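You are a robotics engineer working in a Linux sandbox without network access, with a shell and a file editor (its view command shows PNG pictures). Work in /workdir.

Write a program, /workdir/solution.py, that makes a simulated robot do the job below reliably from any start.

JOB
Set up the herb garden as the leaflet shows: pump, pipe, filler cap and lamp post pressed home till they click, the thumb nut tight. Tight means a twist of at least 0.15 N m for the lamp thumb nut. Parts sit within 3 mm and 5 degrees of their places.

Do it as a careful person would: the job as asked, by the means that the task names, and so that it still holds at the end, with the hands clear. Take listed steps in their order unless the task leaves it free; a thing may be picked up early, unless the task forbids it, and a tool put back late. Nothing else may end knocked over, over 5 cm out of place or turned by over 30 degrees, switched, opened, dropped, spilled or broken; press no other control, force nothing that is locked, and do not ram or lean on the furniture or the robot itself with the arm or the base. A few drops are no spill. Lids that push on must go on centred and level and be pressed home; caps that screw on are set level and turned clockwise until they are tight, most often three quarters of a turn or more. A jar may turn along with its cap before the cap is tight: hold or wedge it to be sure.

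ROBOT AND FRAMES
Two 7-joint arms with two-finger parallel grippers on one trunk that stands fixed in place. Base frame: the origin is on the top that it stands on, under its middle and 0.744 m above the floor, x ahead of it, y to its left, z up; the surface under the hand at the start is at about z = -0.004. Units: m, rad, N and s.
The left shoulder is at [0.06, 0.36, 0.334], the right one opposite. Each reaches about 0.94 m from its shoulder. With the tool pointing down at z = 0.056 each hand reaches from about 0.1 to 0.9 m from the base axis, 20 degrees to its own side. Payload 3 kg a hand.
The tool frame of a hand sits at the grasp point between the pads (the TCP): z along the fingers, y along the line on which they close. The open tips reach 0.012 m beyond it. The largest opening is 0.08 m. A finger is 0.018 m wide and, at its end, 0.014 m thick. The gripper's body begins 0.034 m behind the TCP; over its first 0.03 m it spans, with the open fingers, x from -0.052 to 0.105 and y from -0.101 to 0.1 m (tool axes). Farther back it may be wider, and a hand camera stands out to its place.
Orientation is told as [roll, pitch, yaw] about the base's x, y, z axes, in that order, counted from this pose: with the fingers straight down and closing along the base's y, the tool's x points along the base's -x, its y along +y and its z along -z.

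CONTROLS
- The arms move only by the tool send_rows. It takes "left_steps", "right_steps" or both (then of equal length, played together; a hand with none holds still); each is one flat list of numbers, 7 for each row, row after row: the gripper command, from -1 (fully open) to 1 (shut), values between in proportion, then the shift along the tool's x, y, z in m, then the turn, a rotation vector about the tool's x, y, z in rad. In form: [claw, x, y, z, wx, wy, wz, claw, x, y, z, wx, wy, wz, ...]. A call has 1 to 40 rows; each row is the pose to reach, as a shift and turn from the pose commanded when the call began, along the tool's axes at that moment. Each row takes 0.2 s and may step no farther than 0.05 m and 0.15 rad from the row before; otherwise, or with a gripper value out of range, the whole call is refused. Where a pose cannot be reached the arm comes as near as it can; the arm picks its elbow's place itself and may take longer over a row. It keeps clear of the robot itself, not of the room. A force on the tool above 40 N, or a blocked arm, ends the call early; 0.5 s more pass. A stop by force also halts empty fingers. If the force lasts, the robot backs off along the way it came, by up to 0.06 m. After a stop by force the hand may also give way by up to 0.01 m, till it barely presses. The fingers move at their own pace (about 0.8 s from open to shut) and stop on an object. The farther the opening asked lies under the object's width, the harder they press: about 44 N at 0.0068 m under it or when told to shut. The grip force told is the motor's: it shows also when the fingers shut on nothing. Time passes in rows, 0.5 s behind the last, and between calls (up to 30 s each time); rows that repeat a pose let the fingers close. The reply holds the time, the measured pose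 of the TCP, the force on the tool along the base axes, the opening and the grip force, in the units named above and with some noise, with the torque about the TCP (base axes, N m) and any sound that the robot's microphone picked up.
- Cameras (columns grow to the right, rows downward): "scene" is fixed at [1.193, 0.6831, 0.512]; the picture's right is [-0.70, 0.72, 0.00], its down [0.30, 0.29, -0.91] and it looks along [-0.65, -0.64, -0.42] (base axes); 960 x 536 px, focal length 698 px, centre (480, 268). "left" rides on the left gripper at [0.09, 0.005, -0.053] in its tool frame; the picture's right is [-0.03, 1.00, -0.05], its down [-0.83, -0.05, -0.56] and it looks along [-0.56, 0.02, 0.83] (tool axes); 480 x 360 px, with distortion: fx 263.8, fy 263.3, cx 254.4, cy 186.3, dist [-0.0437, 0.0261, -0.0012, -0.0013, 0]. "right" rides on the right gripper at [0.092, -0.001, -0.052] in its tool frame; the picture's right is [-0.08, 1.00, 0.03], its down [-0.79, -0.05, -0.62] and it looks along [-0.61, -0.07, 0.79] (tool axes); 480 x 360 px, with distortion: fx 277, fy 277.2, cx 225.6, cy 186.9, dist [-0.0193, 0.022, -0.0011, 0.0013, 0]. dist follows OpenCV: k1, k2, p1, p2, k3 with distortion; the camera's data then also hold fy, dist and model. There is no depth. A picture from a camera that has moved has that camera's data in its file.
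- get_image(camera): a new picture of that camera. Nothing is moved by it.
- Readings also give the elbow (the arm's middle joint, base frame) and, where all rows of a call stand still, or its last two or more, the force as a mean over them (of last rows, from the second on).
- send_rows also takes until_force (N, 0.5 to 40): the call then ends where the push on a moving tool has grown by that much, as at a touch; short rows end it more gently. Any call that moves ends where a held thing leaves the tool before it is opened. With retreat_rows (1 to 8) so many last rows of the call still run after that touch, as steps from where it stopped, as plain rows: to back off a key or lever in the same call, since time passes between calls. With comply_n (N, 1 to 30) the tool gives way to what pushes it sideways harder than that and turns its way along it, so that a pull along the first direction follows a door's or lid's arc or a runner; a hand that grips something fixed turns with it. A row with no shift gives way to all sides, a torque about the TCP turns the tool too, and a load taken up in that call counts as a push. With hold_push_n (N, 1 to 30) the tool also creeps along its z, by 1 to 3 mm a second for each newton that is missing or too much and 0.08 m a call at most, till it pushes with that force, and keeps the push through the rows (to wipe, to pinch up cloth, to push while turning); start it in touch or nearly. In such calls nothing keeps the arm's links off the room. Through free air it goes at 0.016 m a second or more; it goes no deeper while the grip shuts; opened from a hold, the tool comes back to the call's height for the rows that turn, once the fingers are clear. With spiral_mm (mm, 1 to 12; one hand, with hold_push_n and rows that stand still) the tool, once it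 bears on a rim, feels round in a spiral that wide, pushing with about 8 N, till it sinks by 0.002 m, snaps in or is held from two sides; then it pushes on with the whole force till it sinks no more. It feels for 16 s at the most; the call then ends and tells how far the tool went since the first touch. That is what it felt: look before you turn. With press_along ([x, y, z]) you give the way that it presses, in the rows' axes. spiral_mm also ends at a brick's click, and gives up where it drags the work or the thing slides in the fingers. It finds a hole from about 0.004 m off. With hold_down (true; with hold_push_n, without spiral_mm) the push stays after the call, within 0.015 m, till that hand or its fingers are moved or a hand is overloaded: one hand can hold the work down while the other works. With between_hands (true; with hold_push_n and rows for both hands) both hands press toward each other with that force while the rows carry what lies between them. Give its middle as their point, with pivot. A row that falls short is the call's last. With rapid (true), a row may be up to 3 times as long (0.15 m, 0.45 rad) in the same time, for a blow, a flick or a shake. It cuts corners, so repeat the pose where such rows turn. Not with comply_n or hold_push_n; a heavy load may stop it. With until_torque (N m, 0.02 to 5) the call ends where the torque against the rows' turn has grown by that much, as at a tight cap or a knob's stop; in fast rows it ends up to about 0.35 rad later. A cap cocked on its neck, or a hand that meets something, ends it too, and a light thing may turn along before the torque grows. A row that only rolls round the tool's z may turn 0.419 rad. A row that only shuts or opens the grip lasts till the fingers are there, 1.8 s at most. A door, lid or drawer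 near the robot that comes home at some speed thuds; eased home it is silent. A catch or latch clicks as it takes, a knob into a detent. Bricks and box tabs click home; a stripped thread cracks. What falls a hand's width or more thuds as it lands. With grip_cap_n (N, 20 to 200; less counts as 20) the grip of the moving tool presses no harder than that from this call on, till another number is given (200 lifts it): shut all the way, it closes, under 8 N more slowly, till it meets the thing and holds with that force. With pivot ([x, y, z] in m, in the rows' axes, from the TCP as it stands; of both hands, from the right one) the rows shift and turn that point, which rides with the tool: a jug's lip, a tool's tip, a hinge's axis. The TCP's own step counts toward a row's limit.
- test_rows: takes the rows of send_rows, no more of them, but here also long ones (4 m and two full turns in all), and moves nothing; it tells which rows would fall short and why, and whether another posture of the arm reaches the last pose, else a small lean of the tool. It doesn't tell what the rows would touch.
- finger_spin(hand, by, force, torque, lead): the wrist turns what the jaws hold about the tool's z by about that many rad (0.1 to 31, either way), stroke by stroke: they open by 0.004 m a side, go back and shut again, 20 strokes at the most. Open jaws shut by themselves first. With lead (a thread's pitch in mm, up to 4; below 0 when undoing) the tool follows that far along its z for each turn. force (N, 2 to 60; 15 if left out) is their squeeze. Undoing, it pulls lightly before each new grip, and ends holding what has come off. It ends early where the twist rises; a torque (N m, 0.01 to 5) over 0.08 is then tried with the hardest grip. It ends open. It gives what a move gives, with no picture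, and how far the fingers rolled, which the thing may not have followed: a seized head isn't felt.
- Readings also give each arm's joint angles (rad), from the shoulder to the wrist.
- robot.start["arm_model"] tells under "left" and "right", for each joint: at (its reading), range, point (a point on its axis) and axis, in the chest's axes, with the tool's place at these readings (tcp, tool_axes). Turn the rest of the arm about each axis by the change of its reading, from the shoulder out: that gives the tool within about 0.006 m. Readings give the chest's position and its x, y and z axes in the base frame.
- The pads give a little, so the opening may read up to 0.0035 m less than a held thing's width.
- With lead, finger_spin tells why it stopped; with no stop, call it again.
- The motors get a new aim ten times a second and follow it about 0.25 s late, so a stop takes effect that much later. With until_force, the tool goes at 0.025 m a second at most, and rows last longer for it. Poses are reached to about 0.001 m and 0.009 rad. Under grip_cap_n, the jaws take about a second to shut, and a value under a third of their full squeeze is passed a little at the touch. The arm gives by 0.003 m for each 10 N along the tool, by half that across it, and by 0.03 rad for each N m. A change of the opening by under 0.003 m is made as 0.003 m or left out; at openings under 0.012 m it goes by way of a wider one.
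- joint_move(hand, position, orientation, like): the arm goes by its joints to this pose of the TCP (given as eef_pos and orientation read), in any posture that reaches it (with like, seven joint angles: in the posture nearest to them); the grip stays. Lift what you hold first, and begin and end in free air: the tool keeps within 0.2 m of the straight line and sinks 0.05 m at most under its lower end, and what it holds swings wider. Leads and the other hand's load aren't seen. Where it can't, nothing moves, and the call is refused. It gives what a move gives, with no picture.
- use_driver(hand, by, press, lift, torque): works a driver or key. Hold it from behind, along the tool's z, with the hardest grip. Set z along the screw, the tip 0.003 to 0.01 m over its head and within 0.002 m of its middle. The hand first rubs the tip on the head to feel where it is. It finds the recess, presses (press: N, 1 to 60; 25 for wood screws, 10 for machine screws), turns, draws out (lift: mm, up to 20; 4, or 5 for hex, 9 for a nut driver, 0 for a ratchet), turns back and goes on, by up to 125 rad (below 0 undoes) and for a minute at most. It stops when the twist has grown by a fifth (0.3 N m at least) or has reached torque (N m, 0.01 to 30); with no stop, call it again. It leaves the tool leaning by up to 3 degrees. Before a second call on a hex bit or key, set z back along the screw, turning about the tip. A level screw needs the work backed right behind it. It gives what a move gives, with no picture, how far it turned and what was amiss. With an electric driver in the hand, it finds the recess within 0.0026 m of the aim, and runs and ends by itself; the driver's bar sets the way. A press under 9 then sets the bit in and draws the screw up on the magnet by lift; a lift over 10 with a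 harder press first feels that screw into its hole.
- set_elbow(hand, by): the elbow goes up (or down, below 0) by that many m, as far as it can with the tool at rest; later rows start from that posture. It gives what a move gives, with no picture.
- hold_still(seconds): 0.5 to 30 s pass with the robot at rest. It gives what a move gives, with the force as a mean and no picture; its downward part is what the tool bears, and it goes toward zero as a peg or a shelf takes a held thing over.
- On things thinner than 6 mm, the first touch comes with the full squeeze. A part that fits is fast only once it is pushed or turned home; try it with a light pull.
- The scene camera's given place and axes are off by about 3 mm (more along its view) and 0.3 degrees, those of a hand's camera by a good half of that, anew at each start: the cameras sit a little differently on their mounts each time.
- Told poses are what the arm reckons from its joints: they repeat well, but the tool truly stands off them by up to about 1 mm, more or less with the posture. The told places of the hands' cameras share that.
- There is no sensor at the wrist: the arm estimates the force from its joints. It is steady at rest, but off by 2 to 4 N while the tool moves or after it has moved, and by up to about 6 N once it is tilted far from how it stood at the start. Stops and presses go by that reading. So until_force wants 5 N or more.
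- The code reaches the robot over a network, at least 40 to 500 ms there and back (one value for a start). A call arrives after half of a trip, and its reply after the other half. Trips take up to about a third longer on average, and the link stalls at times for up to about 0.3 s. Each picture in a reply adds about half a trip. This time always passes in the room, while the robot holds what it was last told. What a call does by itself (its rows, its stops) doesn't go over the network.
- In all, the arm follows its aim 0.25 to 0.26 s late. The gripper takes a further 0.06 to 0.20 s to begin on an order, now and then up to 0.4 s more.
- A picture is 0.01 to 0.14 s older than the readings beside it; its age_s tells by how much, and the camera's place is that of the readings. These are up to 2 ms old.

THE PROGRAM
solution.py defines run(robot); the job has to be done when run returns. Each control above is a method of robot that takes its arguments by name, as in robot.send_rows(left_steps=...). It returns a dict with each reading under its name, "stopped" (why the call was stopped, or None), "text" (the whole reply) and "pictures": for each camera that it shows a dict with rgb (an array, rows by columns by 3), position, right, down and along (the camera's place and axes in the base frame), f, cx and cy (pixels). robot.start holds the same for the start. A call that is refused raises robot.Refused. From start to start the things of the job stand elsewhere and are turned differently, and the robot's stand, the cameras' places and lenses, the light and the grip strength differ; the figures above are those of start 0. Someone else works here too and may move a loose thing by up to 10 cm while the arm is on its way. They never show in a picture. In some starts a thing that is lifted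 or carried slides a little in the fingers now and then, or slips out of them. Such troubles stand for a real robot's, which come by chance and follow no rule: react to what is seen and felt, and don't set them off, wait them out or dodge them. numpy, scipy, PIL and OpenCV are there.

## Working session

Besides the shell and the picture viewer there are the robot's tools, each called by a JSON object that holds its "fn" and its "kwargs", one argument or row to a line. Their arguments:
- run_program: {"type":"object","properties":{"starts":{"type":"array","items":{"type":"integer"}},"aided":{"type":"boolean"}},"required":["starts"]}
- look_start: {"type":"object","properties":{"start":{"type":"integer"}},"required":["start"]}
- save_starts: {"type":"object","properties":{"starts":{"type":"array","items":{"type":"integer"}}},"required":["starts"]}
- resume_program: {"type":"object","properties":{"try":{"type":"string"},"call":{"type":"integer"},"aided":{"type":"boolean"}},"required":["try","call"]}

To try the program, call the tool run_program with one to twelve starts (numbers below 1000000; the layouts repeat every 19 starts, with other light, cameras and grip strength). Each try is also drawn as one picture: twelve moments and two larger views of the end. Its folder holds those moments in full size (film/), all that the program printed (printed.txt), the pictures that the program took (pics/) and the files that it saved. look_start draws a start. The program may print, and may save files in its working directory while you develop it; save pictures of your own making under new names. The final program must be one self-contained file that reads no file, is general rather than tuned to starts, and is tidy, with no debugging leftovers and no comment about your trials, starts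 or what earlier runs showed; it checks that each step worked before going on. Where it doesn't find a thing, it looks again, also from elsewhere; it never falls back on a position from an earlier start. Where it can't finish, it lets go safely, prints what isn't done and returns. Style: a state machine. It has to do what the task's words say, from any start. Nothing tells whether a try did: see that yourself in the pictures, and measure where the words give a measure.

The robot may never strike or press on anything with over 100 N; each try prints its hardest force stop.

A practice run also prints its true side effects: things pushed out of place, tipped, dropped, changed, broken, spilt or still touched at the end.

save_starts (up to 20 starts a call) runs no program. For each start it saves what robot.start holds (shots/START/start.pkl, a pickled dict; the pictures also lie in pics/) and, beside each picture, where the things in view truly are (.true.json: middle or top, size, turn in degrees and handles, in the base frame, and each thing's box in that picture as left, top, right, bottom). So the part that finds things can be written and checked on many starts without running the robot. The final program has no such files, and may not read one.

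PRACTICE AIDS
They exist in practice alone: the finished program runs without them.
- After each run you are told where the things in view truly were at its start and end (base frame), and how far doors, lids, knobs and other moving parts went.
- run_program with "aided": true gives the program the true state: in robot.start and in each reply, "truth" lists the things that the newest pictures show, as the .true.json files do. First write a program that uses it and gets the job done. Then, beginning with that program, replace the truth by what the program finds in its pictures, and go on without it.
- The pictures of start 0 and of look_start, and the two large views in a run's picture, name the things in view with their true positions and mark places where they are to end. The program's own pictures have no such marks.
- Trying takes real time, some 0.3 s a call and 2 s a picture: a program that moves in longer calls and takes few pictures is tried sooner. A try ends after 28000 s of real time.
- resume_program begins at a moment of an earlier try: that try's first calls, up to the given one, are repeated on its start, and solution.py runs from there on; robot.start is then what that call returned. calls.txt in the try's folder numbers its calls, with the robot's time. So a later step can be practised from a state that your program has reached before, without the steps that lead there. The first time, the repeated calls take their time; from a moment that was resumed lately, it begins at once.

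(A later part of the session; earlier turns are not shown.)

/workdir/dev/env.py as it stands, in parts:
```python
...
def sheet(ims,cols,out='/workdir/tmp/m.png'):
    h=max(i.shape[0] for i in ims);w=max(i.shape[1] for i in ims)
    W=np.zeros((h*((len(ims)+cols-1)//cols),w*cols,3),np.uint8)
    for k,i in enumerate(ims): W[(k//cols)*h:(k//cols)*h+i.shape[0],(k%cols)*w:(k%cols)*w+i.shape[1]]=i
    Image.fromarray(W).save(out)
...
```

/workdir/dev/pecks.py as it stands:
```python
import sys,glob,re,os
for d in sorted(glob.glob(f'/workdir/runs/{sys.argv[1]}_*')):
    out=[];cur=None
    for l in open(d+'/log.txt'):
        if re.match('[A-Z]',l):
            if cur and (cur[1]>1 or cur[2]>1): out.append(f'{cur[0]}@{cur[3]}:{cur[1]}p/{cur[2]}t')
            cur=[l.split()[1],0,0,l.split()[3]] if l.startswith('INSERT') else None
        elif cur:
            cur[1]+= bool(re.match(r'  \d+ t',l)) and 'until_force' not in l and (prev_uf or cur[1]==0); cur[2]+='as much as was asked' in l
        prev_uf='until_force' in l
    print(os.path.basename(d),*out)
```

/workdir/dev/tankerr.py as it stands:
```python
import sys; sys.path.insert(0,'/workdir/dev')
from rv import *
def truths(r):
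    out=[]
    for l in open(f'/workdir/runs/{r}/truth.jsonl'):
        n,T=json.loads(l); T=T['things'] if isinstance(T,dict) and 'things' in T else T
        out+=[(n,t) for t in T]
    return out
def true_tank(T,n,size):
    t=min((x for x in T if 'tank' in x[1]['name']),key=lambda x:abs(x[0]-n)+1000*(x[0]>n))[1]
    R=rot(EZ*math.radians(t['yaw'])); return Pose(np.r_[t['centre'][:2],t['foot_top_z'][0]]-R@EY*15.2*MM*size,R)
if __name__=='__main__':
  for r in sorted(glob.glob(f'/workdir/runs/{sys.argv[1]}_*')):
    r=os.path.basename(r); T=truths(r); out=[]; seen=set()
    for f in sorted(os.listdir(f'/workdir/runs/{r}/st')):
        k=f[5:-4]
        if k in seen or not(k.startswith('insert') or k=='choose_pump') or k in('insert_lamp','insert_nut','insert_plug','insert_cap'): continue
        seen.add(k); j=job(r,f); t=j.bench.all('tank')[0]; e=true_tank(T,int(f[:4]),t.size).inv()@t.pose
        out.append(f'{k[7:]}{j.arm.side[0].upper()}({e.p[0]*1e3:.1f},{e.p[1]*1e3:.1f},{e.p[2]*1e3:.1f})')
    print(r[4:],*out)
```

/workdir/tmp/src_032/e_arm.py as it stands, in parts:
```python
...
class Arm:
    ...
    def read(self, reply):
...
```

{"fn": "run_program", "kwargs": {
  "starts": [75,73,44,45,46,47,49,51],
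  "aided": true
}}

```text
start 75: the program ran to its end; ended at 1028 s after 518 calls; force stops 0; side effects: none; picture: runs/032_start75/film.png
truly, at the start (base frame, m): herb garden tank middle [0.55, -0.021, 0.037], turned -86.0 degrees; planting deck middle [0.669, -0.418, 0.015], turned 14.0 degrees; net pot middle [0.722, -0.098, 0.026], turned -45.0 degrees; seed plug middle [0.739, -0.233, 0.031]; sprouting dome middle [0.746, -0.297, 0.02], turned 28.0 degrees; net pot middle [0.679, -0.019, 0.026], turned -8.0 degrees; seed plug middle [0.683, -0.228, 0.031]; sprouting dome middle [0.65, 0.377, 0.02], turned 168.0 degrees; net pot middle [0.574, -0.338, 0.026], turned 128.0 degrees; seed plug middle [0.575, -0.265, 0.031]; sprouting dome middle [0.515, -0.348, 0.02], turned 131.0 degrees; net pot middle [0.648, 0.114, 0.026], turned 160.0 degrees; seed plug middle [0.43, -0.16, 0.027]; sprouting dome middle [0.69, 0.057, 0.02], turned 66.0 degrees; water gauge middle [0.675, 0.284, 0.038], turned -7.0 degrees; grow lamp middle [0.473, 0.359, 0.012], turned -52.0 degrees
truly, at the end (base frame, m): herb garden tank middle [0.55, -0.021, 0.037], turned -86.0 degrees; planting deck middle [0.536, -0.022, 0.081], turned -86.0 degrees; net pot middle [0.516, -0.056, 0.06], turned -71.0 degrees; seed plug middle [0.516, -0.056, 0.068]; sprouting dome middle [0.516, -0.056, 0.095], turned 61.0 degrees; net pot middle [0.512, 0.009, 0.06], turned 100.0 degrees; seed plug middle [0.512, 0.009, 0.068]; sprouting dome middle [0.508, 0.069, 0.095], turned 127.0 degrees; net pot middle [0.52, -0.118, 0.06], turned -138.0 degrees; seed plug middle [0.52, -0.118, 0.068]; sprouting dome middle [0.519, -0.119, 0.095], turned 166.0 degrees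; net pot middle [0.507, 0.069, 0.06], turned 149.0 degrees; seed plug middle [0.508, 0.069, 0.068]; sprouting dome middle [0.512, 0.009, 0.095], turned 145.0 degrees; water gauge middle [0.562, 0.086, 0.054], turned 27.0 degrees; grow lamp middle [0.56, -0.016, 0.22], turned -91.0 degrees

start 73: the program ran to its end; ended at 1229 s after 731 calls; force stops 0; side effects: none; picture: runs/032_start73/film.png
truly, at the start (base frame, m): herb garden tank middle [0.411, -0.02, 0.03], turned 74.0 degrees; planting deck middle [0.425, -0.405, 0.009], turned -12.0 degrees; net pot middle [0.554, -0.163, 0.02], turned -177.0 degrees; seed plug middle [0.588, -0.278, 0.024]; sprouting dome middle [0.597, -0.334, 0.013], turned 143.0 degrees; net pot middle [0.449, -0.3, 0.019], turned 121.0 degrees; seed plug middle [0.525, -0.261, 0.024]; sprouting dome middle [0.618, -0.055, 0.014], turned -51.0 degrees; net pot middle [0.611, 0.328, 0.019], turned -171.0 degrees; seed plug middle [0.428, -0.242, 0.024]; sprouting dome middle [0.584, -0.101, 0.014], turned 149.0 degrees; net pot middle [0.635, 0.001, 0.02], turned -153.0 degrees; seed plug middle [0.303, -0.221, 0.02]; sprouting dome middle [0.275, -0.297, 0.01], turned -15.0 degrees; water gauge middle [0.747, 0.184, 0.027], turned 133.0 degrees; grow lamp middle [0.539, 0.231, 0.006], turned -110.0 degrees
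truly, at the end (base frame, m): herb garden tank middle [0.41, -0.02, 0.03], turned 74.0 degrees; planting deck middle [0.424, -0.024, 0.073], turned 74.0 degrees; net pot middle [0.434, -0.059, 0.052], turned -105.0 degrees; seed plug middle [0.42, -0.117, 0.062]; sprouting dome middle [0.42, -0.117, 0.086], turned 172.0 degrees; net pot middle [0.42, -0.117, 0.052], turned 90.0 degrees; seed plug middle [0.434, -0.059, 0.06]; sprouting dome middle [0.471, 0.057, 0.086], turned -52.0 degrees; net pot middle [0.471, 0.056, 0.052], turned 173.0 degrees; seed plug middle [0.454, -0.001, 0.061]; sprouting dome middle [0.454, -0.001, 0.086], turned 133.0 degrees; net pot middle [0.454, -0.001, 0.052], turned 148.0 degrees; seed plug middle [0.471, 0.056, 0.061]; sprouting dome middle [0.434, -0.059, 0.086], turned 57.0 degrees; water gauge middle [0.365, -0.114, 0.047], turned 147.0 degrees; grow lamp middle [0.4, -0.018, 0.206], turned 73.0 degrees
grasp: the post has slipped out
insert: the post did not go into its seat
tighten: the nut did not come tight on the lamp
choose: no nut is to be seen

start 44: the program ran to its end; ended at 1095 s after 610 calls; force stops 0; side effects: none; picture: runs/032_start44/film.png
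truly, at the start (base frame, m): herb garden tank middle [0.386, -0.034, 0.028], turned 85.0 degrees; planting deck middle [0.417, -0.412, 0.008], turned -14.0 degrees; net pot middle [0.599, 0.038, 0.018], turned 150.0 degrees; seed plug middle [0.591, 0.195, 0.022]; sprouting dome middle [0.554, -0.185, 0.012], turned 83.0 degrees; net pot middle [0.389, -0.305, 0.018], turned -79.0 degrees; seed plug middle [0.449, -0.267, 0.023]; sprouting dome middle [0.577, -0.1, 0.012], turned -162.0 degrees; net pot middle [0.311, -0.284, 0.018], turned 135.0 degrees; seed plug middle [0.388, -0.238, 0.023]; sprouting dome middle [0.589, -0.022, 0.012], turned 61.0 degrees; net pot middle [0.484, -0.305, 0.018], turned -59.0 degrees; seed plug middle [0.228, -0.254, 0.018]; sprouting dome middle [0.54, -0.344, 0.012], turned 164.0 degrees; water gauge middle [0.586, -0.271, 0.029], turned -22.0 degrees; grow lamp middle [0.509, 0.289, 0.004], turned 177.0 degrees
truly, at the end (base frame, m): herb garden tank middle [0.385, -0.034, 0.028], turned 85.0 degrees; planting deck middle [0.399, -0.035, 0.069], turned 85.0 degrees; net pot middle [0.427, 0.053, 0.049], turned 175.0 degrees; seed plug middle [0.427, 0.053, 0.058]; sprouting dome middle [0.418, -0.066, 0.082], turned 33.0 degrees; net pot middle [0.418, -0.066, 0.049], turned 5.0 degrees; seed plug middle [0.412, -0.125, 0.057]; sprouting dome middle [0.422, -0.008, 0.082], turned -167.0 degrees; net pot middle [0.422, -0.008, 0.049], turned -35.0 degrees; seed plug middle [0.422, -0.008, 0.057]; sprouting dome middle [0.427, 0.053, 0.082], turned 55.0 degrees; net pot middle [0.412, -0.125, 0.049], turned -29.0 degrees; seed plug middle [0.418, -0.066, 0.057]; sprouting dome middle [0.413, -0.126, 0.082], turned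 -155.0 degrees; water gauge middle [0.36, -0.132, 0.044], turned -70.0 degrees; grow lamp middle [0.376, -0.033, 0.199], turned 85.0 degrees
insert: the post did not go into its seat

start 45: the program ran to its end; ended at 998 s after 564 calls; force stops 0; side effects: none; picture: runs/032_start45/film.png
truly, at the start (base frame, m): herb garden tank middle [0.548, -0.106, 0.028], turned -97.0 degrees; planting deck middle [0.573, -0.509, 0.008], turned -17.0 degrees; net pot middle [0.691, -0.227, 0.018], turned 163.0 degrees; seed plug middle [0.693, -0.373, 0.022]; sprouting dome middle [0.711, -0.024, 0.012], turned -143.0 degrees; net pot middle [0.484, -0.371, 0.018], turned 11.0 degrees; seed plug middle [0.644, -0.355, 0.022]; sprouting dome middle [0.628, -0.416, 0.012], turned 113.0 degrees; net pot middle [0.687, -0.09, 0.018], turned -176.0 degrees; seed plug middle [0.56, -0.31, 0.022]; sprouting dome middle [0.554, -0.364, 0.012], turned 89.0 degrees; net pot middle [0.713, -0.447, 0.018], turned 158.0 degrees; seed plug middle [0.4, -0.294, 0.019]; sprouting dome middle [0.697, -0.155, 0.012], turned -40.0 degrees; water gauge middle [0.735, 0.064, 0.029], turned -144.0 degrees; grow lamp middle [0.608, 0.232, 0.005], turned 178.0 degrees
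truly, at the end (base frame, m): herb garden tank middle [0.548, -0.106, 0.028], turned -96.0 degrees; planting deck middle [0.534, -0.104, 0.069], turned -96.0 degrees; net pot middle [0.515, -0.073, 0.049], turned -113.0 degrees; seed plug middle [0.505, -0.189, 0.057]; sprouting dome middle [0.522, -0.015, 0.082], turned 90.0 degrees; net pot middle [0.511, -0.131, 0.049], turned -10.0 degrees; seed plug middle [0.511, -0.131, 0.057]; sprouting dome middle [0.504, -0.19, 0.082], turned 138.0 degrees; net pot middle [0.522, -0.015, 0.049], turned -137.0 degrees; seed plug middle [0.515, -0.073, 0.057]; sprouting dome middle [0.511, -0.13, 0.082], turned 114.0 degrees; net pot middle [0.504, -0.189, 0.049], turned -103.0 degrees; seed plug middle [0.522, -0.015, 0.058]; sprouting dome middle [0.515, -0.074, 0.082], turned -76.0 degrees; water gauge middle [0.574, -0.009, 0.044], turned -68.0 degrees; grow lamp middle [0.557, -0.105, 0.198], turned 83.0 degrees
grasp: the pot has slipped out
carry: the lamp has slipped out

start 46: the program ran to its end; ended at 1036 s after 538 calls; force stops 0; side effects: none; picture: runs/032_start46/film.png
truly, at the start (base frame, m): herb garden tank middle [0.469, -0.134, 0.031], turned 89.0 degrees; planting deck middle [0.464, -0.508, 0.01], turned -13.0 degrees; net pot middle [0.525, -0.405, 0.021], turned 111.0 degrees; seed plug middle [0.612, -0.344, 0.025]; sprouting dome middle [0.649, -0.121, 0.015], turned 166.0 degrees; net pot middle [0.413, -0.387, 0.021], turned 56.0 degrees; seed plug middle [0.477, -0.357, 0.025]; sprouting dome middle [0.645, -0.255, 0.015], turned -59.0 degrees; net pot middle [0.584, -0.417, 0.021], turned 177.0 degrees; seed plug middle [0.44, -0.308, 0.025]; sprouting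 dome middle [0.638, -0.189, 0.015], turned -121.0 degrees; net pot middle [0.346, -0.385, 0.021], turned -1.0 degrees; seed plug middle [0.319, -0.223, 0.021]; sprouting dome middle [0.64, -0.054, 0.015], turned -76.0 degrees; water gauge middle [0.748, 0.106, 0.028], turned -55.0 degrees; grow lamp middle [0.535, 0.229, 0.007], turned 168.0 degrees
truly, at the end (base frame, m): herb garden tank middle [0.469, -0.134, 0.031], turned 89.0 degrees; planting deck middle [0.484, -0.134, 0.075], turned 89.0 degrees; net pot middle [0.506, -0.165, 0.053], turned 91.0 degrees; seed plug middle [0.506, -0.166, 0.062]; sprouting dome middle [0.507, -0.104, 0.088], turned 105.0 degrees; net pot middle [0.507, -0.104, 0.053], turned 39.0 degrees; seed plug middle [0.504, -0.226, 0.062]; sprouting dome middle [0.504, -0.226, 0.088], turned -135.0 degrees; net pot middle [0.504, -0.226, 0.053], turned 176.0 degrees; seed plug middle [0.507, -0.104, 0.062]; sprouting dome middle [0.506, -0.166, 0.088], turned -167.0 degrees; net pot middle [0.506, -0.042, 0.053], turned 89.0 degrees; seed plug middle [0.506, -0.042, 0.062]; sprouting dome middle [0.505, -0.042, 0.088], turned -152.0 degrees; water gauge middle [0.45, -0.238, 0.048], turned -132.0 degrees; grow lamp middle [0.459, -0.134, 0.21], turned 89.0 degrees

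start 47: the program ran to its end; ended at 932 s after 491 calls; force stops 0; side effects: none; picture: runs/032_start47/film.png
truly, at the start (base frame, m): herb garden tank middle [0.465, -0.022, 0.038], turned 93.0 degrees; planting deck middle [0.586, -0.422, 0.017], turned -5.0 degrees; net pot middle [0.57, -0.287, 0.027], turned 88.0 degrees; seed plug middle [0.693, -0.243, 0.032]; sprouting dome middle [0.699, -0.333, 0.021], turned 103.0 degrees; net pot middle [0.679, -0.05, 0.027], turned -78.0 degrees; seed plug middle [0.732, -0.258, 0.032]; sprouting dome middle [0.628, -0.312, 0.021], turned -10.0 degrees; net pot middle [0.654, 0.02, 0.027], turned -49.0 degrees; seed plug middle [0.624, -0.259, 0.032]; sprouting dome middle [0.472, -0.301, 0.021], turned -27.0 degrees; net pot middle [0.628, 0.11, 0.027], turned -54.0 degrees; seed plug middle [0.406, -0.193, 0.028]; sprouting dome middle [0.675, -0.118, 0.021], turned -168.0 degrees; water gauge middle [0.538, 0.229, 0.039], turned 174.0 degrees; grow lamp middle [0.499, 0.324, 0.013], turned -167.0 degrees
truly, at the end (base frame, m): herb garden tank middle [0.465, -0.022, 0.038], turned 93.0 degrees; planting deck middle [0.479, -0.02, 0.081], turned 93.0 degrees; net pot middle [0.506, -0.111, 0.06], turned 75.0 degrees; seed plug middle [0.498, 0.01, 0.068]; sprouting dome middle [0.506, -0.112, 0.094], turned 135.0 degrees; net pot middle [0.503, -0.051, 0.06], turned -135.0 degrees; seed plug middle [0.503, -0.051, 0.069]; sprouting dome middle [0.504, -0.051, 0.094], turned 67.0 degrees; net pot middle [0.498, 0.01, 0.06], turned -121.0 degrees; seed plug middle [0.506, -0.111, 0.069]; sprouting dome middle [0.498, 0.01, 0.094], turned -9.0 degrees; net pot middle [0.496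, 0.073, 0.06], turned -111.0 degrees; seed plug middle [0.497, 0.073, 0.069]; sprouting dome middle [0.497, 0.073, 0.094], turned -135.0 degrees; water gauge middle [0.452, -0.126, 0.055], turned -154.0 degrees; grow lamp middle [0.455, -0.024, 0.217], turned 91.0 degrees

start 49: the program ran to its end; ended at 987 s after 528 calls; force stops 0; side effects: none; picture: runs/032_start49/film.png
truly, at the start (base frame, m): herb garden tank middle [0.482, -0.021, 0.038], turned -86.0 degrees; planting deck middle [0.675, -0.367, 0.017], turned 13.0 degrees; net pot middle [0.73, -0.077, 0.027], turned 109.0 degrees; seed plug middle [0.706, -0.182, 0.032]; sprouting dome middle [0.539, -0.299, 0.021], turned 160.0 degrees; net pot middle [0.592, -0.246, 0.027], turned -69.0 degrees; seed plug middle [0.615, 0.271, 0.032]; sprouting dome middle [0.668, -0.246, 0.021], turned -36.0 degrees; net pot middle [0.678, 0.061, 0.027], turned -113.0 degrees; seed plug middle [0.604, -0.192, 0.032]; sprouting dome middle [0.712, -0.01, 0.021], turned 36.0 degrees; net pot middle [0.761, -0.249, 0.027], turned -91.0 degrees; seed plug middle [0.43, -0.215, 0.028]; sprouting dome middle [0.666, 0.128, 0.021], turned -79.0 degrees; water gauge middle [0.737, -0.157, 0.039], turned 43.0 degrees; grow lamp middle [0.47, 0.357, 0.013], turned -167.0 degrees
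truly, at the end (base frame, m): herb garden tank middle [0.482, -0.021, 0.038], turned -86.0 degrees; planting deck middle [0.468, -0.022, 0.081], turned -86.0 degrees; net pot middle [0.444, 0.007, 0.06], turned -171.0 degrees; seed plug middle [0.444, 0.007, 0.068]; sprouting dome middle [0.45, -0.055, 0.094], turned 134.0 degrees; net pot middle [0.45, -0.055, 0.06], turned -94.0 degrees; seed plug middle [0.439, 0.066, 0.069]; sprouting dome middle [0.455, -0.117, 0.094], turned -17.0 degrees; net pot middle [0.439, 0.066, 0.06], turned 178.0 degrees; seed plug middle [0.45, -0.055, 0.068]; sprouting dome middle [0.445, 0.007, 0.094], turned 70.0 degrees; net pot middle [0.454, -0.116, 0.06], turned 169.0 degrees; seed plug middle [0.455, -0.116, 0.068]; sprouting dome middle [0.439, 0.067, 0.094], turned -104.0 degrees; water gauge middle [0.492, 0.084, 0.055], turned 33.0 degrees; grow lamp middle [0.492, -0.019, 0.216], turned -87.0 degrees

start 51: the program ran to its end; ended at 490 s after 294 calls; force stops 0; side effects: none; picture: runs/032_start51/film.png
truly, at the start (base frame, m): herb garden tank middle [0.49, 0.034, 0.038], turned -78.0 degrees; planting deck middle [0.67, -0.324, 0.017], turned 11.0 degrees; net pot middle [0.59, 0.455, 0.027], turned 147.0 degrees; seed plug middle [0.68, 0.3, 0.032]; sprouting dome middle [0.794, -0.186, 0.021], turned -129.0 degrees; net pot middle [0.674, 0.027, 0.028], turned -153.0 degrees; seed plug middle [0.665, -0.17, 0.032]; sprouting dome middle [0.639, 0.17, 0.022], turned 141.0 degrees; net pot middle [0.62, -0.221, 0.027], turned 152.0 degrees; seed plug middle [0.618, -0.152, 0.032]; sprouting dome middle [0.708, -0.029, 0.022], turned 65.0 degrees; net pot middle [0.705, -0.204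, 0.027], turned 24.0 degrees; seed plug middle [0.442, -0.168, 0.028]; sprouting dome middle [0.453, -0.336, 0.017], turned -161.0 degrees; water gauge middle [0.775, -0.132, 0.039], turned 29.0 degrees; grow lamp middle [0.462, 0.377, 0.013], turned -167.0 degrees
truly, at the end (base frame, m): herb garden tank middle [0.49, 0.034, 0.038], turned -78.0 degrees; planting deck middle [0.476, 0.032, 0.081], turned -78.0 degrees; net pot middle [0.539, 0.181, 0.019], turned -71.0 degrees; seed plug middle [0.68, 0.3, 0.032]; sprouting dome middle [0.794, -0.186, 0.021], turned -129.0 degrees; net pot middle [0.449, 0.058, 0.06], turned -96.0 degrees; seed plug middle [0.665, -0.17, 0.032]; sprouting dome middle [0.639, 0.17, 0.022], turned 141.0 degrees; net pot middle [0.472, -0.063, 0.06], turned -122.0 degrees; seed plug middle [0.618, -0.152, 0.032]; sprouting dome middle [0.708, -0.029, 0.022], turned 65.0 degrees; net pot middle [0.461, -0.002, 0.06], turned -26.0 degrees; seed plug middle [0.442, -0.168, 0.028]; sprouting dome middle [0.453, -0.336, 0.017], turned -161.0 degrees; water gauge middle [0.775, -0.132, 0.039], turned 29.0 degrees; grow lamp middle [0.462, 0.377, 0.013], turned -167.0 degrees
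carry: the pot has slipped out
choose: no pot is to be seen
choose: no pot is to be seen
choose: no pot is to be seen
```

```bash
cd /workdir && cat dev/sum.sh dev/tr.sh dev/log.sh dev/rv.py && dev/sum.sh 032 3 && dev/py dev/tankerr.py 032; python3 dev/pecks.py 032
```

```text
#!/bin/bash
# dev/sum.sh 025 : one block per try
for d in /workdir/runs/$1_start*; do f=$d/log.txt; echo "== $(basename $d) $(grep -E '^[A-Z]' $f | tail -1) | spirals $(grep -c spiral_mm $f) aside $(grep -c ^SET_ASIDE $f) elbow $(grep -c set_elbow $f) snaps $(grep -c 'heard: snap' $f)"; awk '/^[A-Z]/{st=$1" "$2" "$4} /^!!/{print "   ",st,$0} /heard: [^s]/{print "   ",st,$0} /missing \{./{print "   ",st,$0}' $f | cut -c1-200 | head -${2:-8}; done
#!/bin/bash
# dev/tr.sh RUN n lines : the lines before the n-th trouble
/workdir/dev/log.sh $1 '^' | grep -m${2:-1} -B${3:-10} '^!!' | tail -$((${3:-10}+1)) | cut -c1-200
#!/bin/bash
# dev/log.sh RUN from-regex [to-regex]
awk -v a="$2" -v b="${3:-ZZZZ}" '$0~a{on=1} on&&$0~b{exit} on' /workdir/runs/$1/log.txt | grep -v ' look ' | sed -e 's/; the commanded pose.*//' -e 's/the force on the tool changed by as much as was asked/touch/' -e "s/'//g" -e 's/ (\(left\|right\) hand)//' -e 's/the \(left\|right\) tool went since the first touch/went/' -e 's/-0\.0\([,)]\)/0\1/g' -e 's/\([(,]\)0\.0\([,)]\)/\10\2/g' -e 's/\([(,]\)0\.0\([,)]\)/\10\2/g' -e 's/ tilt0.0//' -e 's/measure_//' -e 's/until_force/uf/'
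# helpers: load job state + views of a run
import sys,glob,json,os; sys.path.insert(0,'/workdir')
src=''.join(open(f).read() for f in sorted(glob.glob('/workdir/src/*.py')))+open('/workdir/dev/hooks.py').read()
exec(compile(src,'sol','exec'),globals())
exec(open('/workdir/dev/env.py').read().split("np.set_printoptions",1)[1].split('\n',1)[1],globals())
from PIL import Image
np.set_printoptions(precision=2,suppress=True,linewidth=160)
def job(run,pat):
    u=_U(open(sorted(glob.glob(f'/workdir/runs/{run}/st/{pat}*'))[0],'rb')); u.robot=None; j=u.load()
    for a in j.arms:
        if 'mount_error' in a.__dict__: a.true_mount=a.mount.shifted(a.mount_error)
    return j
def pics(run):
    calls=[l.split() for l in open(f'/workdir/runs/{run}/log.txt') if ' look ' in l]
    fs=[f for f in sorted(glob.glob(f'/workdir/runs/{run}/pics/*.png'),key=lambda f:int(os.path.basename(f).split('_')[0])) if 'scene' not in f][-len(calls):]
    return {int(c[0]):(c[2],f) for c,f in zip(calls,fs)}
def view(run,n,j,width=None):
    side,f=pics(run)[n]; arm=j.arms[side=='right']; arm.load=None
    if width: arm.width=width*MM
    return arm.view(loadpic(f))
def ov(run,name,size=(600,450)): return cv2.resize(np.array(Image.open(sorted(glob.glob(f'/workdir/runs/{run}/ov/{name}*'))[-1])),size,interpolation=cv2.INTER_AREA)
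def pic(run,n,size=(480,360)):
    P=pics(run); return cv2.resize(np.array(Image.open(P[min(k for k in P if k>=n)][1]).convert('RGB')),size)
def film(run,k=-1,box=None): return np.array(Image.open(sorted(glob.glob(f'/workdir/runs/{run}/film/*.png'))[k]).convert('RGB').crop(box))
== 032_start44 FINISH - call 609 t1091 wall2625 | spirals 0 aside 1 elbow 0 snaps 4
    SURVEY pump 0     size 0.935 table -9.7 missing {} (1.1,-1.3,-0.5)(-0.05,0.16,0.11) (-1.9,0.1,0.1)(0.01,-0.10,-0.08)
    INSERT post 453 !! TROUBLE the post did not go into its seat
    SURVEY post 521     size 0.935 table -9.7 missing {'post': 1} (1.1,-1.3,-0.5)(-0.05,0.16,0.11) (-1.9,0.1,0.1)(0.01,-0.10,-0.08)
== 032_start45 FINISH - call 563 t993 wall2251 | spirals 0 aside 0 elbow 1 snaps 4
    SURVEY pump 0     size 0.927 table -9.1 missing {} (0.1,-2.1,-0.9)(0.22,0.03,0.03) (-0.7,1.8,-1.2)(0.07,0.08,0.06)
    GRASP pot 178 !! TROUBLE the pot has slipped out
    SURVEY pot 187     size 0.927 table -9.1 missing {} (0.1,-2.1,-0.9)(0.22,0.03,0.03) (-0.7,1.8,-1.2)(0.07,0.08,0.06)
== 032_start46 FINISH - call 537 t1031 wall2266 | spirals 0 aside 2 elbow 2 snaps 4
    SURVEY pump 0     size 0.975 table -7.1 missing {} (1.1,0.5,-3.8)(-0.05,0.12,0.08) (-0.1,0.7,0.8)(-0.24,-0.09,-0.05)
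== 032_start47 FINISH - call 490 t928 wall2223 | spirals 0 aside 0 elbow 0 snaps 4
    SURVEY pump 0     size 0.976 table -1.5 missing {} (-3.0,0.6,0.5)(-0.08,-0.07,-0.05) (-1.9,3.0,2.5)(-0.08,0.07,0.05)
== 032_start49 FINISH - call 526 t981 wall2195 | spirals 0 aside 1 elbow 5 snaps 4
    SURVEY pump 0     size 0.970 table -0.0 missing {} (1.6,-1.6,-2.1)(-0.00,0.14,0.09) (3.6,0.4,-1.0)(-0.17,-0.05,-0.03)
== 032_start51 CHOOSE pot call 294 t490 wall797 | spirals 0 aside 1 elbow 0 snaps 2
    SURVEY pump 0     size 0.973 table -1.1 missing {} (0.7,0.3,-1.3)(-0.22,0.02,0.01) (0.6,-1.3,0.0)(-0.04,-0.02,-0.02)
    CARRY pot 192   193 t356 L n15  p(475.4,157.3,227.5) F(2,1,-2) w0.0 g0 >> heard: thud stopped in row 13 (left hand): the held thing left the tool; the commanded pose is now the measured one
    CARRY pot 192 !! TROUBLE the pot has slipped out
== 032_start73 CHOOSE nut call 731 t1229 wall2643 | spirals 0 aside 2 elbow 8 snaps 4
    SURVEY pump 0     size 0.958 table -7.6 missing {} (0.2,0.2,0.8)(-0.16,-0.03,-0.01) (1.2,-0.8,0.2)(-0.05,-0.02,-0.01)
    GRASP post 463 !! TROUBLE the post has slipped out
    SURVEY post 472     size 0.958 table -7.6 missing {} (0.2,0.2,0.8)(-0.16,-0.03,-0.01) (1.2,-0.8,0.2)(-0.05,-0.02,-0.01)
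== 032_start75 FINISH - call 517 t1023 wall2342 | spirals 0 aside 0 elbow 3 snaps 4
    SURVEY pump 0     size 0.994 table -2.8 missing {} (-0.4,-0.2,0.2)(-0.20,0.17,0.12) (0.6,0.5,-1.1)(-0.03,0.17,0.13)
start44 pumpL(-0.3,0.4,0.3) pumpL(-0.8,0.4,0.5) pipeR(-0.5,0.1,0.6) deckR(-0.3,0.1,0.5) potR(-0.6,-0.9,1.5) domeR(-0.2,0.0,1.5) gaugeR(-0.9,-0.2,1.5) postR(-0.9,-0.2,1.5)
start45 pumpL(-0.0,-0.4,0.7) pumpL(-0.3,-0.5,1.4) pipeR(0.2,-0.4,0.6) deckR(0.9,0.2,0.8) potR(1.0,-0.1,1.1) domeR(1.3,-0.5,1.1) gaugeL(-0.4,0.0,1.1) postR(-0.4,0.0,1.1)
start46 pumpL(0.1,-0.4,0.9) pumpR(0.1,-0.3,0.6) pipeR(-0.1,0.2,0.5) deckR(0.4,-0.0,0.3) potR(-0.5,0.0,0.6) domeR(-0.2,-1.1,0.6) gaugeR(-1.0,-2.0,0.6) postR(-1.0,-2.0,0.6)
start47 pumpL(-0.4,-0.1,0.2) pumpL(-0.2,-0.0,0.0) pipeR(0.1,0.2,-0.1) deckR(0.3,-0.1,-0.0) potR(0.2,-0.5,0.1) domeR(0.3,-1.1,0.1) gaugeL(-0.4,-0.6,0.1) postR(-0.4,-0.6,0.1)
start49 pumpL(-0.4,0.4,1.0) pumpL(0.3,0.1,0.4) pipeR(-1.1,0.1,0.7) deckR(-0.8,-0.4,0.6) potR(-0.3,-0.5,1.1) domeR(-1.0,0.5,1.1) gaugeR(-0.1,0.7,1.1) postR(-0.1,0.7,1.1)
start51 pumpL(-0.8,0.2,0.2) pumpR(-0.4,-0.6,0.4) pipeR(-0.3,-0.5,0.6) deckR(-0.3,-0.3,0.4) potL(-1.1,0.2,0.4)
start73 pumpL(-0.7,0.9,0.7) pumpL(-1.0,0.5,0.4) pipeR(-0.3,1.4,0.4) deckR(-0.3,1.1,0.4) potR(-0.2,0.9,0.8) domeR(0.3,1.1,0.8) gaugeL(-0.7,0.7,0.8) postR(-0.7,0.7,0.8)
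start75 pumpL(-0.0,0.5,0.7) pumpL(-0.6,0.3,1.1) pipeR(-0.4,0.1,0.8) deckR(0.1,-0.0,0.7) potR(0.4,0.5,1.2) domeR(0.9,-0.2,1.2) gaugeL(-1.1,0.9,1.2) postR(-1.1,0.9,1.2)
032_start44 post@453:16p/33t
032_start45 nut@550:1p/2t
032_start46
032_start47
032_start49
032_start51
032_start73 post@523:16p/33t post@619:4p/8t
032_start75 pump@60:1p/2t nut@500:1p/3t
```

```bash
cd /workdir && dev/log.sh 032_start44 '^CHOOSE post' '^CHOOSE lamp' | cut -c1-170 | awk 'NR<62 || /^[A-Z!]/ || /fit|seated/' | head -110
```

```text
CHOOSE post call 425 t668 wall1354
APPROACH post call 425 t668 wall1356
  426 t676 R n14  p(439.1,-580.3,310.4) F(-1,2,-0) w27.9 g0.1
  429 t681 L n14  p(587.9,149.6,128.5) F(1,2,-1) w60.5 g0.1
    fit settle post s0.79 d(1.2,-0.2,0.1) a(0,0,-0.1) -> p(427.6,154.4,0) tilt89.8
  432 t684 L n7  p(529.4,144.7,62.8) F(1,0,2) w35.7 g0
    fit settle post s0.86 d(-0.6,-0.2,1.9) a(-0.4,0.7,0.1) -> p(427.0,153.9,3.0) tilt90.4
GRASP post call 433 t684 wall1377
    choice left cost10.4 hand_over w20.9 open35 gc7.3 tool(529.7,145.6,14.9) polar(-0.43,0.52,0.01,-0.01,0.01,1.13)
  434 t686 L n3  p(530.0,145.7,49.7) F(0,0,1) w35.7 g0
  435 t688 L n9 {uf: 6} p(529.0,145.4,14.9) F(1,1,1) w35.7 g0.1
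  436 t689 L n2 {grip_cap_n: 200} p(529.0,145.3,14.9) F(1,1,0) w20.1 g42
  437 t691 L n4  p(528.6,146.1,65.1) F(0,0,-2) w20.1 g42
HAND_OVER post call 437 t691 wall1386
  438 t695 L n17  p(520.5,36.0,321.6) F(0,3,-0) w20.1 g42
  439 t698 R n13  p(522.9,-111.0,451.8) F(-0,-2,-3) w59.8 g0
  440 t699 R n3  p(522.2,-82.8,423.3) F(-1,-1,-2) w59.8 g0.1
    fit hand_over post s0.89 d(-1.2,0.8,0.2) a(0.1,-0.4,0) -> p(520.8,97.4,240.3) tilt44.4
  442 t700 R n4  p(522.1,-69.6,368.5) F(-2,-2,-2) w59.8 g0
    fit hand_over post s0.89 d(0.6,0,0.3) a(0.1,0,0) -> p(520.8,97.6,239.7) tilt44.4
  444 t702 R n3  p(522.0,-41.2,381.2) F(-1,-1,-2) w39.7 g0.1
  445 t705 R n8 {uf: 6} p(521.9,-19.9,359.8) F(-2,-1,-2) w28.8 g0.1
  446 t706 R n2 {grip_cap_n: 200} p(521.9,-20.4,359.8) F(-2,-2,-2) w12.7 g42
  447 t707 L n2  p(520.0,35.8,322.0) F(1,2,0) w40.0 g0
  448 t709 L n5  p(520.3,107.0,392.6) F(1,1,-1) w40.0 g0
  449 t712 L n13  p(439.9,580.0,310.1) F(2,1,1) w40.0 g0.1
CARRY post call 449 t712 wall1421
  450 t715 R n13  p(327.4,-29.9,334.4) F(-1,-0,0) w12.7 g42
    fit load post s0.72 d(0,0,-0.2) a(0,0,0) -> p(326.8,-29.6,166.0) tilt0.2
    fit best post s0.73 d(0.2,-0.1,-0.1) -> p(327.1,-29.7,165.9) tilt0.1
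    fit best socket s0.77 d(-0.3,0.5,0) -> p(326.1,-29.3,66.5)
  452 t717 R n5  p(326.7,-29.6,249.8) F(-1,-0,1) w12.7 g42
    fit load post s0.65 d(0,0,0) a(0,0,0) -> p(326.4,-29.8,81.6) tilt0.1
    fit best post s0.70 d(6.3,0,-0.4) -> p(332.7,-29.8,81.5) tilt2.2
    fit best socket s0.72 d(-0.1,-0.3,0) -> p(326.0,-29.6,66.5)
INSERT post call 453 t717 wall1433
    seated(326.7,-29.6,202.2) polar(0.89,0.42,0.20,0.03,0.03,1.38) seat(326.0,-29.6,33.6)
  454 t719 R n3  p(326.9,-30.2,239.8) F(0,0,1) w12.7 g42
  455 t720 R n8 {uf: 6} p(327.3,-29.5,236.1) F(-1,-1,1) w12.7 g41 >> stopped in row 6: touch
  456 t722 R n5 {uf: 8} p(327.1,-29.5,236.1) F(-1,-1,1) w12.7 g42 >> stopped in row 4: touch
  457 t724 R n5 {uf: 11} p(327.3,-29.3,236.1) F(-0,-1,1) w12.7 g42 >> stopped in row 5: touch
  458 t725 R n3  p(327.2,-29.8,239.0) F(1,2,-0) w12.7 g42
  459 t726 R n3  p(327.2,-29.7,238.6) F(-0,1,-0) w12.7 g41
  460 t728 R n7 {uf: 6} p(327.8,-29.3,235.8) F(0,1,0) w12.7 g42 >> stopped in row 6: touch
  461 t729 R n5 {uf: 8} p(328.2,-29.6,235.8) F(0,1,1) w12.7 g42 >> stopped in row 4: touch
  462 t730 R n3  p(328.2,-29.7,239.0) F(-2,-0,1) w12.7 g42
  463 t731 R n3  p(326.5,-28.1,238.2) F(1,0,1) w12.7 g42
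  464 t733 R n7 {uf: 6} p(327.3,-28.5,236.0) F(0,0,0) w12.7 g42 >> stopped in row 6: touch
  465 t734 R n5 {uf: 8} p(327.0,-28.4,236.0) F(0,0,-0) w12.7 g42 >> stopped in row 4: touch
  466 t736 R n3  p(327.2,-28.3,239.0) F(0,0,-0) w12.7 g42
  467 t737 R n3  p(326.3,-28.8,238.8) F(-0,0,1) w12.7 g42
  468 t738 R n7 {uf: 6} p(326.8,-28.4,235.9) F(0,0,0) w12.7 g42 >> stopped in row 6: touch
  469 t740 R n5 {uf: 8} p(326.1,-28.1,236.1) F(0,-0,0) w12.7 g42 >> stopped in row 4: touch
  470 t741 R n3  p(325.8,-28.5,238.9) F(0,-0,-1) w12.7 g42
  471 t742 R n3  p(325.4,-29.7,238.5) F(-0,0,-0) w12.7 g42
  472 t744 R n7 {uf: 6} p(325.8,-29.1,236.0) F(0,-0,1) w12.7 g42 >> stopped in row 6: touch
  473 t745 R n5 {uf: 8} p(325.3,-29.1,236.0) F(0,1,0) w12.7 g42 >> stopped in row 4: touch
  474 t746 R n3  p(325.2,-29.3,239.0) F(-0,0,-0) w12.7 g42
  475 t748 R n3  p(326.1,-31.3,238.4) F(-0,0,-1) w12.7 g42
  476 t749 R n7 {uf: 6} p(326.3,-31.0,236.1) F(-0,0,-0) w12.7 g42 >> stopped in row 5: touch
  477 t751 R n5 {uf: 8} p(326.7,-30.7,236.1) F(-0,-0,1) w12.7 g42 >> stopped in row 4: touch
!! TROUBLE the post did not go into its seat
RECOVER post call 517 t805 wall1742
SURVEY post call 521 t809 wall1759
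CARRY post call 543 t834 wall1809
    fit load post s0.35 d(0,0.3,-0.1) a(0,0,0) -> p(325.6,-29.7,166.8) tilt0.2
    fit best post s0.80 d(-20.9,1.5,1.1) -> p(304.8,-27.9,168.0) tilt7.3
    fit load post s0.49 d(-2.2,0,2.4) a(0,0,0) -> p(323.4,-29.2,164.4) tilt0.2
    fit load post s0.50 d(-2.6,0,2.7) a(0,0.1,0) -> p(323.3,-29.2,164.2) tilt0.1
    fit best socket s0.77 d(-0.4,0.3,0) -> p(325.6,-29.3,66.5)
    fit load post s0.75 d(0,0,0) a(0,0,0) -> p(324.7,-30.6,81.1) tilt0.2
    fit best post s0.76 d(0.8,0.2,-0.3) -> p(325.5,-30.4,81.0) tilt0.2
    fit best socket s0.72 d(0.1,-0.2,0) -> p(325.7,-29.5,66.5)
INSERT post call 547 t841 wall1822
    seated(326.6,-29.4,202.4) polar(0.89,0.42,0.20,-0.07,-0.04,1.38) seat(325.7,-29.5,33.6)
PRESS post call 551 t848 wall1852
CHECK post call 552 t851 wall1869
    fit check post s0.59 d(0,0,0) a(0.3,0.3,-0.1) -> p(325.6,-29.1,33.6) tilt0.5
```

```bash
cd /workdir && dev/log.sh 032_start73 '^CHOOSE post' 'ZZZ' | cut -c1-170 | grep -E '^[A-Z!]|fit|seated|choice|spin|heard|left the' | head -120; ls runs/032_start44/ov | grep -E '045[0-9]|054[0-9]'
```

```text
CHOOSE post call 456 t701 wall1413
APPROACH post call 456 t701 wall1415
    fit settle post s0.91 d(0.3,2.0,0.1) a(-0.3,-0.7,-0.1) -> p(665.3,124.6,2.5) tilt89.9
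    fit settle post s0.92 d(-0.2,-0.4,1.4) a(-0.6,-0.2,0) -> p(665.1,124.2,4.8) tilt90.5
GRASP post call 463 t712 wall1431
    choice left cost1.9 hand_over w21.5 open35 gc0.5 tool(682.0,228.3,8.3) polar(-0.21,0.64,0.01,-0.01,-0.07,2.40)
  467 t718 L n4  p(681.3,228.8,57.7) F(-0,1,-2) w0.0 g33 >> stopped in row 4: the held thing left the tool
!! TROUBLE the post has slipped out
RECOVER post call 467 t718 wall1440
SURVEY post call 472 t724 wall1445
CHOOSE post call 494 t749 wall1479
APPROACH post call 494 t749 wall1482
    fit settle post s0.91 d(0.1,1.1,0.1) a(-0.3,-0.4,-0.1) -> p(668.6,125.8,3.3) tilt89.9
    fit settle post s0.90 d(-0.2,-0.2,1.0) a(-0.9,-0.7,0) -> p(668.3,125.7,5.6) tilt90.7
GRASP post call 502 t766 wall1503
    choice left cost3.1 hand_over w21.5 open35 gc2.5 tool(685.6,261.7,11.8) polar(-0.16,0.63,0.01,-0.01,-0.08,2.39)
HAND_OVER post call 506 t773 wall1512
    fit hand_over post s0.89 d(-1.3,-0.3,-0.3) a(0.2,-0.5,0.2) -> p(518.5,100.3,238.1) tilt44.6
    fit hand_over post s0.89 d(-0.1,0,0.1) a(0.3,-0.2,0) -> p(518.5,99.8,237.8) tilt44.4
CARRY post call 519 t796 wall1558
    fit load post s0.74 d(0,-0.2,-0.3) a(0,0,0) -> p(350.1,-4.1,170.0) tilt0.1
    fit best post s0.77 d(0.3,0.7,-0.2) -> p(350.4,-3.6,169.7) tilt0.2
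    fit best socket s0.73 d(-0.8,1.1,0) -> p(350.2,-2.6,69.6)
    fit load post s0.69 d(0,0,0) a(0,0,0) -> p(350.3,-3.2,84.8) tilt0.1
    fit best post s0.72 d(6.9,-1.4,-0.5) -> p(357.2,-4.6,84.5) tilt2.5
    fit best socket s0.69 d(0,-0.1,0) -> p(350.1,-2.7,69.6)
INSERT post call 523 t802 wall1570
    seated(350.9,-3.0,209.7) polar(0.89,0.46,0.21,0.03,0.02,1.19) seat(350.1,-2.7,36.0)
!! TROUBLE the post did not go into its seat
RECOVER post call 587 t887 wall1867
SURVEY post call 591 t891 wall1884
CARRY post call 615 t922 wall1940
    fit load post s0.55 d(0,0,0.1) a(0,0,0) -> p(348.6,-2.8,170.3) tilt0.2
    fit best post s0.73 d(-6.4,1.2,-0.8) -> p(342.1,-1.6,169.8) tilt2.4
    fit load post s0.68 d(-1.1,0.1,3.5) a(0,0,0) -> p(347.4,-2.6,166.9) tilt0.2
    fit load post s0.74 d(-3.0,0.2,4.7) a(0,0.8,0) -> p(347.6,-2.7,165.8) tilt0.5
    fit best socket s0.74 d(-0.3,-0.7,0) -> p(349.8,-3.5,69.6)
    fit load post s0.64 d(0,0,0) a(0,0,0) -> p(349.2,-4.8,85.2) tilt0.2
    fit best post s0.73 d(-6.0,1.4,-1.1) -> p(343.2,-3.4,84.4) tilt2.3
    fit load post s0.76 d(-1.8,0,2.7) a(0,0.5,0) -> p(348.9,-4.7,82.5) tilt0.5
    fit best socket s0.67 d(0.3,0.4,0) -> p(350.1,-3.1,69.6)
INSERT post call 619 t930 wall1954
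    seated(350.2,-3.1,211.5) polar(0.89,0.46,0.21,-0.03,-0.01,1.19) seat(350.1,-3.1,36.0)
PRESS post call 636 t954 wall2030
  637 t956 R n21 {uf: 22} p(351.3,-2.8,214.0) F(2,-3,3) w13.1 g42 >> heard: snap stopped in row 9: touch
CHECK post call 637 t956 wall2044
    fit check post s0.58 d(-0.7,-0.2,0) a(-0.1,-0.4,0) -> p(351.2,-3.2,36.0) tilt0.4
CHOOSE lamp call 640 t959 wall2051
APPROACH lamp call 640 t959 wall2051
    fit settle lamp s0.58 d(3.9,0.7,0.3) a(0,0,0.1) -> p(591.8,212.8,-4.1)
    fit settle lamp s0.85 d(4.1,-1.5,0.2) a(0,0,0) -> p(595.8,211.3,-3.8)
GRASP lamp call 647 t970 wall2061
    choice left cost0.7 carry w23.4 open37 gc0.0 tool(568.8,221.1,11.0) polar(-0.27,0.53,0.01,-0.00,0.00,-2.44)
CARRY lamp call 651 t976 wall2069
    fit load lamp s0.90 d(0,0,0.4) a(0,0,0) -> p(350.9,-2.0,326.9) tilt0.3
    fit host post s0.71 d(0.2,-0.2,0) a(-0.1,0,0.2) -> p(351.4,-3.3,36.0) tilt0.5
    fit host post s0.71 d(0.5,-0.2,0) a(0.1,0.5,0.1) -> p(351.7,-3.3,36.0) tilt0.1
    fit load lamp s0.81 d(0,0,0) a(0,0,0) -> p(350.9,-3.0,242.0) tilt0.1
    fit host post s0.73 d(0.3,0,0) a(0,0,0.1) -> p(351.7,-3.3,36.0) tilt0.5
    fit host post s0.73 d(0.3,0,0) a(0,0,0.1) -> p(351.7,-3.3,36.0) tilt0.5
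INSERT lamp call 655 t984 wall2081
    seated(378.1,-10.7,211.1) polar(-0.86,0.49,0.21,0.00,-0.00,1.37) seat(350.5,-2.8,195.5)
CHECK lamp call 659 t991 wall2100
    fit check lamp s0.70 d(-0.8,0.3,-0.9) a(1.8,2.5,-0.4) -> p(349.9,-1.9,197.3) tilt3.1
CHOOSE nut call 662 t994 wall2104
APPROACH nut call 662 t994 wall2104
    fit settle nut s0.31 d(2.8,-0.7,0) a(0,0,0) -> p(597.5,113.0,-4.1)
CHOOSE nut call 668 t1000 wall2110
APPROACH nut call 668 t1000 wall2111
    fit settle nut s0.63 d(-0.4,-1.1,0) a(0,0,0) -> p(602.6,112.7,-6.9)
    fit settle nut s0.51 d(0.2,1.0,0.4) a(0,0,0) -> p(602.9,113.7,-6.5)
GRASP nut call 674 t1005 wall2117
    choice left cost19.7 set_aside w26.4 open40 gc4.0 tool(602.9,113.7,11.2) polar(-0.43,0.60,0.01,-0.50,0.05,2.26)
SET_ASIDE nut call 678 t1011 wall2123
CHOOSE nut call 682 t1024 wall2142
APPROACH nut call 682 t1024 wall2143
    fit settle nut s0.59 d(1.9,-0.8,0) a(0,0,0) -> p(614.6,251.5,-6.5) tilt0.1
    fit settle nut s0.51 d(-0.1,0.1,0.7) a(0,0,0) -> p(614.6,251.6,-5.8) tilt0.1
GRASP nut call 688 t1030 wall2149
    choice left cost2.2 carry w26.4 open40 gc0.0 tool(614.6,251.6,9.0) polar(-0.19,0.57,0.01,-0.00,0.00,-0.07)
CARRY nut call 692 t1037 wall2157
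    fit load nut s0.43 d(0,0,-0.5) a(0,0,0) -> p(350.0,-2.1,329.6) tilt0.3
    fit host lamp s0.88 d(0,-0.3,0) a(-0.6,0.9,0) -> p(349.9,-2.1,197.3) tilt3.6
    fit host lamp s0.88 d(0,-0.3,0) a(-0.6,0.9,0) -> p(350.0,-2.1,197.3) tilt3.6
    fit load nut s0.47 d(0,0,-0.2) a(0,0,0) -> p(350.2,-2.1,243.5) tilt0.2
    fit host lamp s0.78 d(0.2,0.2,0) a(-0.2,0,-0.1) -> p(350.1,-1.9,197.3) tilt3.6
    fit host lamp s0.78 d(0.2,0.2,0) a(-0.2,0,-0.1) -> p(350.1,-1.9,197.3) tilt3.6
INSERT nut call 696 t1042 wall2169
    seated(350.1,-1.9,230.9) polar(-0.89,0.46,0.23,-0.00,-0.00,0.09) seat(350.1,-1.9,216.7)
TIGHTEN nut call 698 t1046 wall2177
  699 t1110 Lfinger_spin n0 {by: 25, torque: 0.25, lead: 1.25} p(350.4,-3.4,236.9) F(0,3,-1) w41.1 g0.2 >> fingers rolled: 18.326 strokes: 7
  701 t1174 Lfinger_spin n0 {by: 25, torque: 0.25, lead: 1.25} p(350.6,-3.4,234.7) F(0,2,1) w41.1 g0 >> fingers rolled: 15.708 strokes: 6
  703 t1198 Lfinger_spin n0 {by: np.float64(23.06423795503344), torque: 0.25, lead: 1.25} p(351.0,-3.2,234.2) F(0,2,-1) w41.1 g0 >> fingers rolled: 0.716 strokes: 2 stopp
!! TROUBLE the nut did not come tight on the lamp
RECOVER nut call 704 t1199 wall2613
SURVEY nut call 709 t1205 wall2617
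CHOOSE nut call 731 t1229 wall2643
!! TROUBLE no nut is to be seen
0451_post.jpg
0451_socket.jpg
0453_post.jpg
0453_socket.jpg
0545_post.jpg
0545_postb.jpg
0545_socket.jpg
0547_post.jpg
0547_socket.jpg
```

```bash
cd /workdir && cat > tmp/t.py <<'E'
exec(open('/workdir/dev/rv.py').read())
def cr(run,name,box=(300,250,660,620)):
    im=Image.open(sorted(glob.glob(f'/workdir/runs/{run}/ov/{name}.jpg'))[-1]); return np.array(im.resize((640,480)))
ims=[cr('032_start44','0451_post'),cr('032_start44','0453_post'),cr('032_start73','0523_post'),cr('032_start73','0619_post')]
sheet(ims,2)
E
grep -n "def sheet" -A6 dev/env.py; ls runs/032_start73/ov | grep post; dev/py tmp/t.py; grep -E "^  (69[6-9]|70[0-9]) " runs/032_start73/log.txt | cut -c1-330
```

```text
16:def sheet(ims,cols,out='/workdir/tmp/m.png'):
17-    h=max(i.shape[0] for i in ims);w=max(i.shape[1] for i in ims)
18-    W=np.zeros((h*((len(ims)+cols-1)//cols),w*cols,3),np.uint8)
19-    for k,i in enumerate(ims): W[(k//cols)*h:(k//cols)*h+i.shape[0],(k%cols)*w:(k%cols)*w+i.shape[1]]=i
20-    Image.fromarray(W).save(out)
21-def loadpic(f):
22-    d=json.load(open(f[:-4]+'.json')); d['rgb']=np.array(Image.open(f).convert('RGB')); return d
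0460_post.jpg
0463_post.jpg
0499_post.jpg
0502_post.jpg
0511_post.jpg
0513_post.jpg
0521_post.jpg
0523_post.jpg
0617_post.jpg
0617_postb.jpg
0619_post.jpg
0619_postb.jpg
0640_post.jpg
0653_post.jpg
0655_post.jpg
  696 look left
  697 t1044 L n3  p(350.9,-1.9,247.3) F(1,3,-1) w26.0 g42
  698 t1046 L n8 {'until_force': 6} p(350.8,-2.0,240.4) F(1,2,0) w26.0 g42 >> stopped in row 8 (left hand): the force on the tool changed by as much as was asked; the commanded pose now lies on the row's line, as far along as the tool got
  699 t1110 Lfinger_spin n0 {'by': 25, 'torque': 0.25, 'lead': 1.25} p(350.4,-3.4,236.9) F(0,3,-1) w41.1 g0.2 >> fingers rolled: 18.326 strokes: 7
  700 t1111 Ljoint_move n0  p(350.4,-3.4,236.9) F(0,3,-1) w41.1 g0.1
  701 t1174 Lfinger_spin n0 {'by': 25, 'torque': 0.25, 'lead': 1.25} p(350.6,-3.4,234.7) F(0,2,1) w41.1 g0 >> fingers rolled: 15.708 strokes: 6
  702 t1175 Ljoint_move n0  p(350.6,-3.4,234.7) F(0,2,1) w41.1 g0
  703 t1198 Lfinger_spin n0 {'by': np.float64(23.06423795503344), 'torque': 0.25, 'lead': 1.25} p(351.0,-3.2,234.2) F(0,2,-1) w41.1 g0 >> fingers rolled: 0.716 strokes: 2 stopped: the twist at the wrist rose to the torque asked for
  704 t1199 Ljoint_move n0  p(351.5,-4.0,234.2) F(0,2,-1) w41.1 g0.1
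  705 t1200 Ljoint_move n0  p(352.2,-4.7,234.4) F(0,2,-1) w41.1 g0.1
  706 t1201 L n2  p(352.2,-4.7,234.3) F(0,2,-1) w50.1 g0.1
  707 t1203 L n4  p(352.5,-3.2,304.3) F(1,3,-0) w50.1 g0.1
  708 t1203 Rjoint_move n0  p(439.2,-579.9,312.0) F(-0,1,1) w20.2 g0
  709 t1205 R n2  p(439.1,-579.9,311.9) F(-0,1,1) w29.1 g0
```

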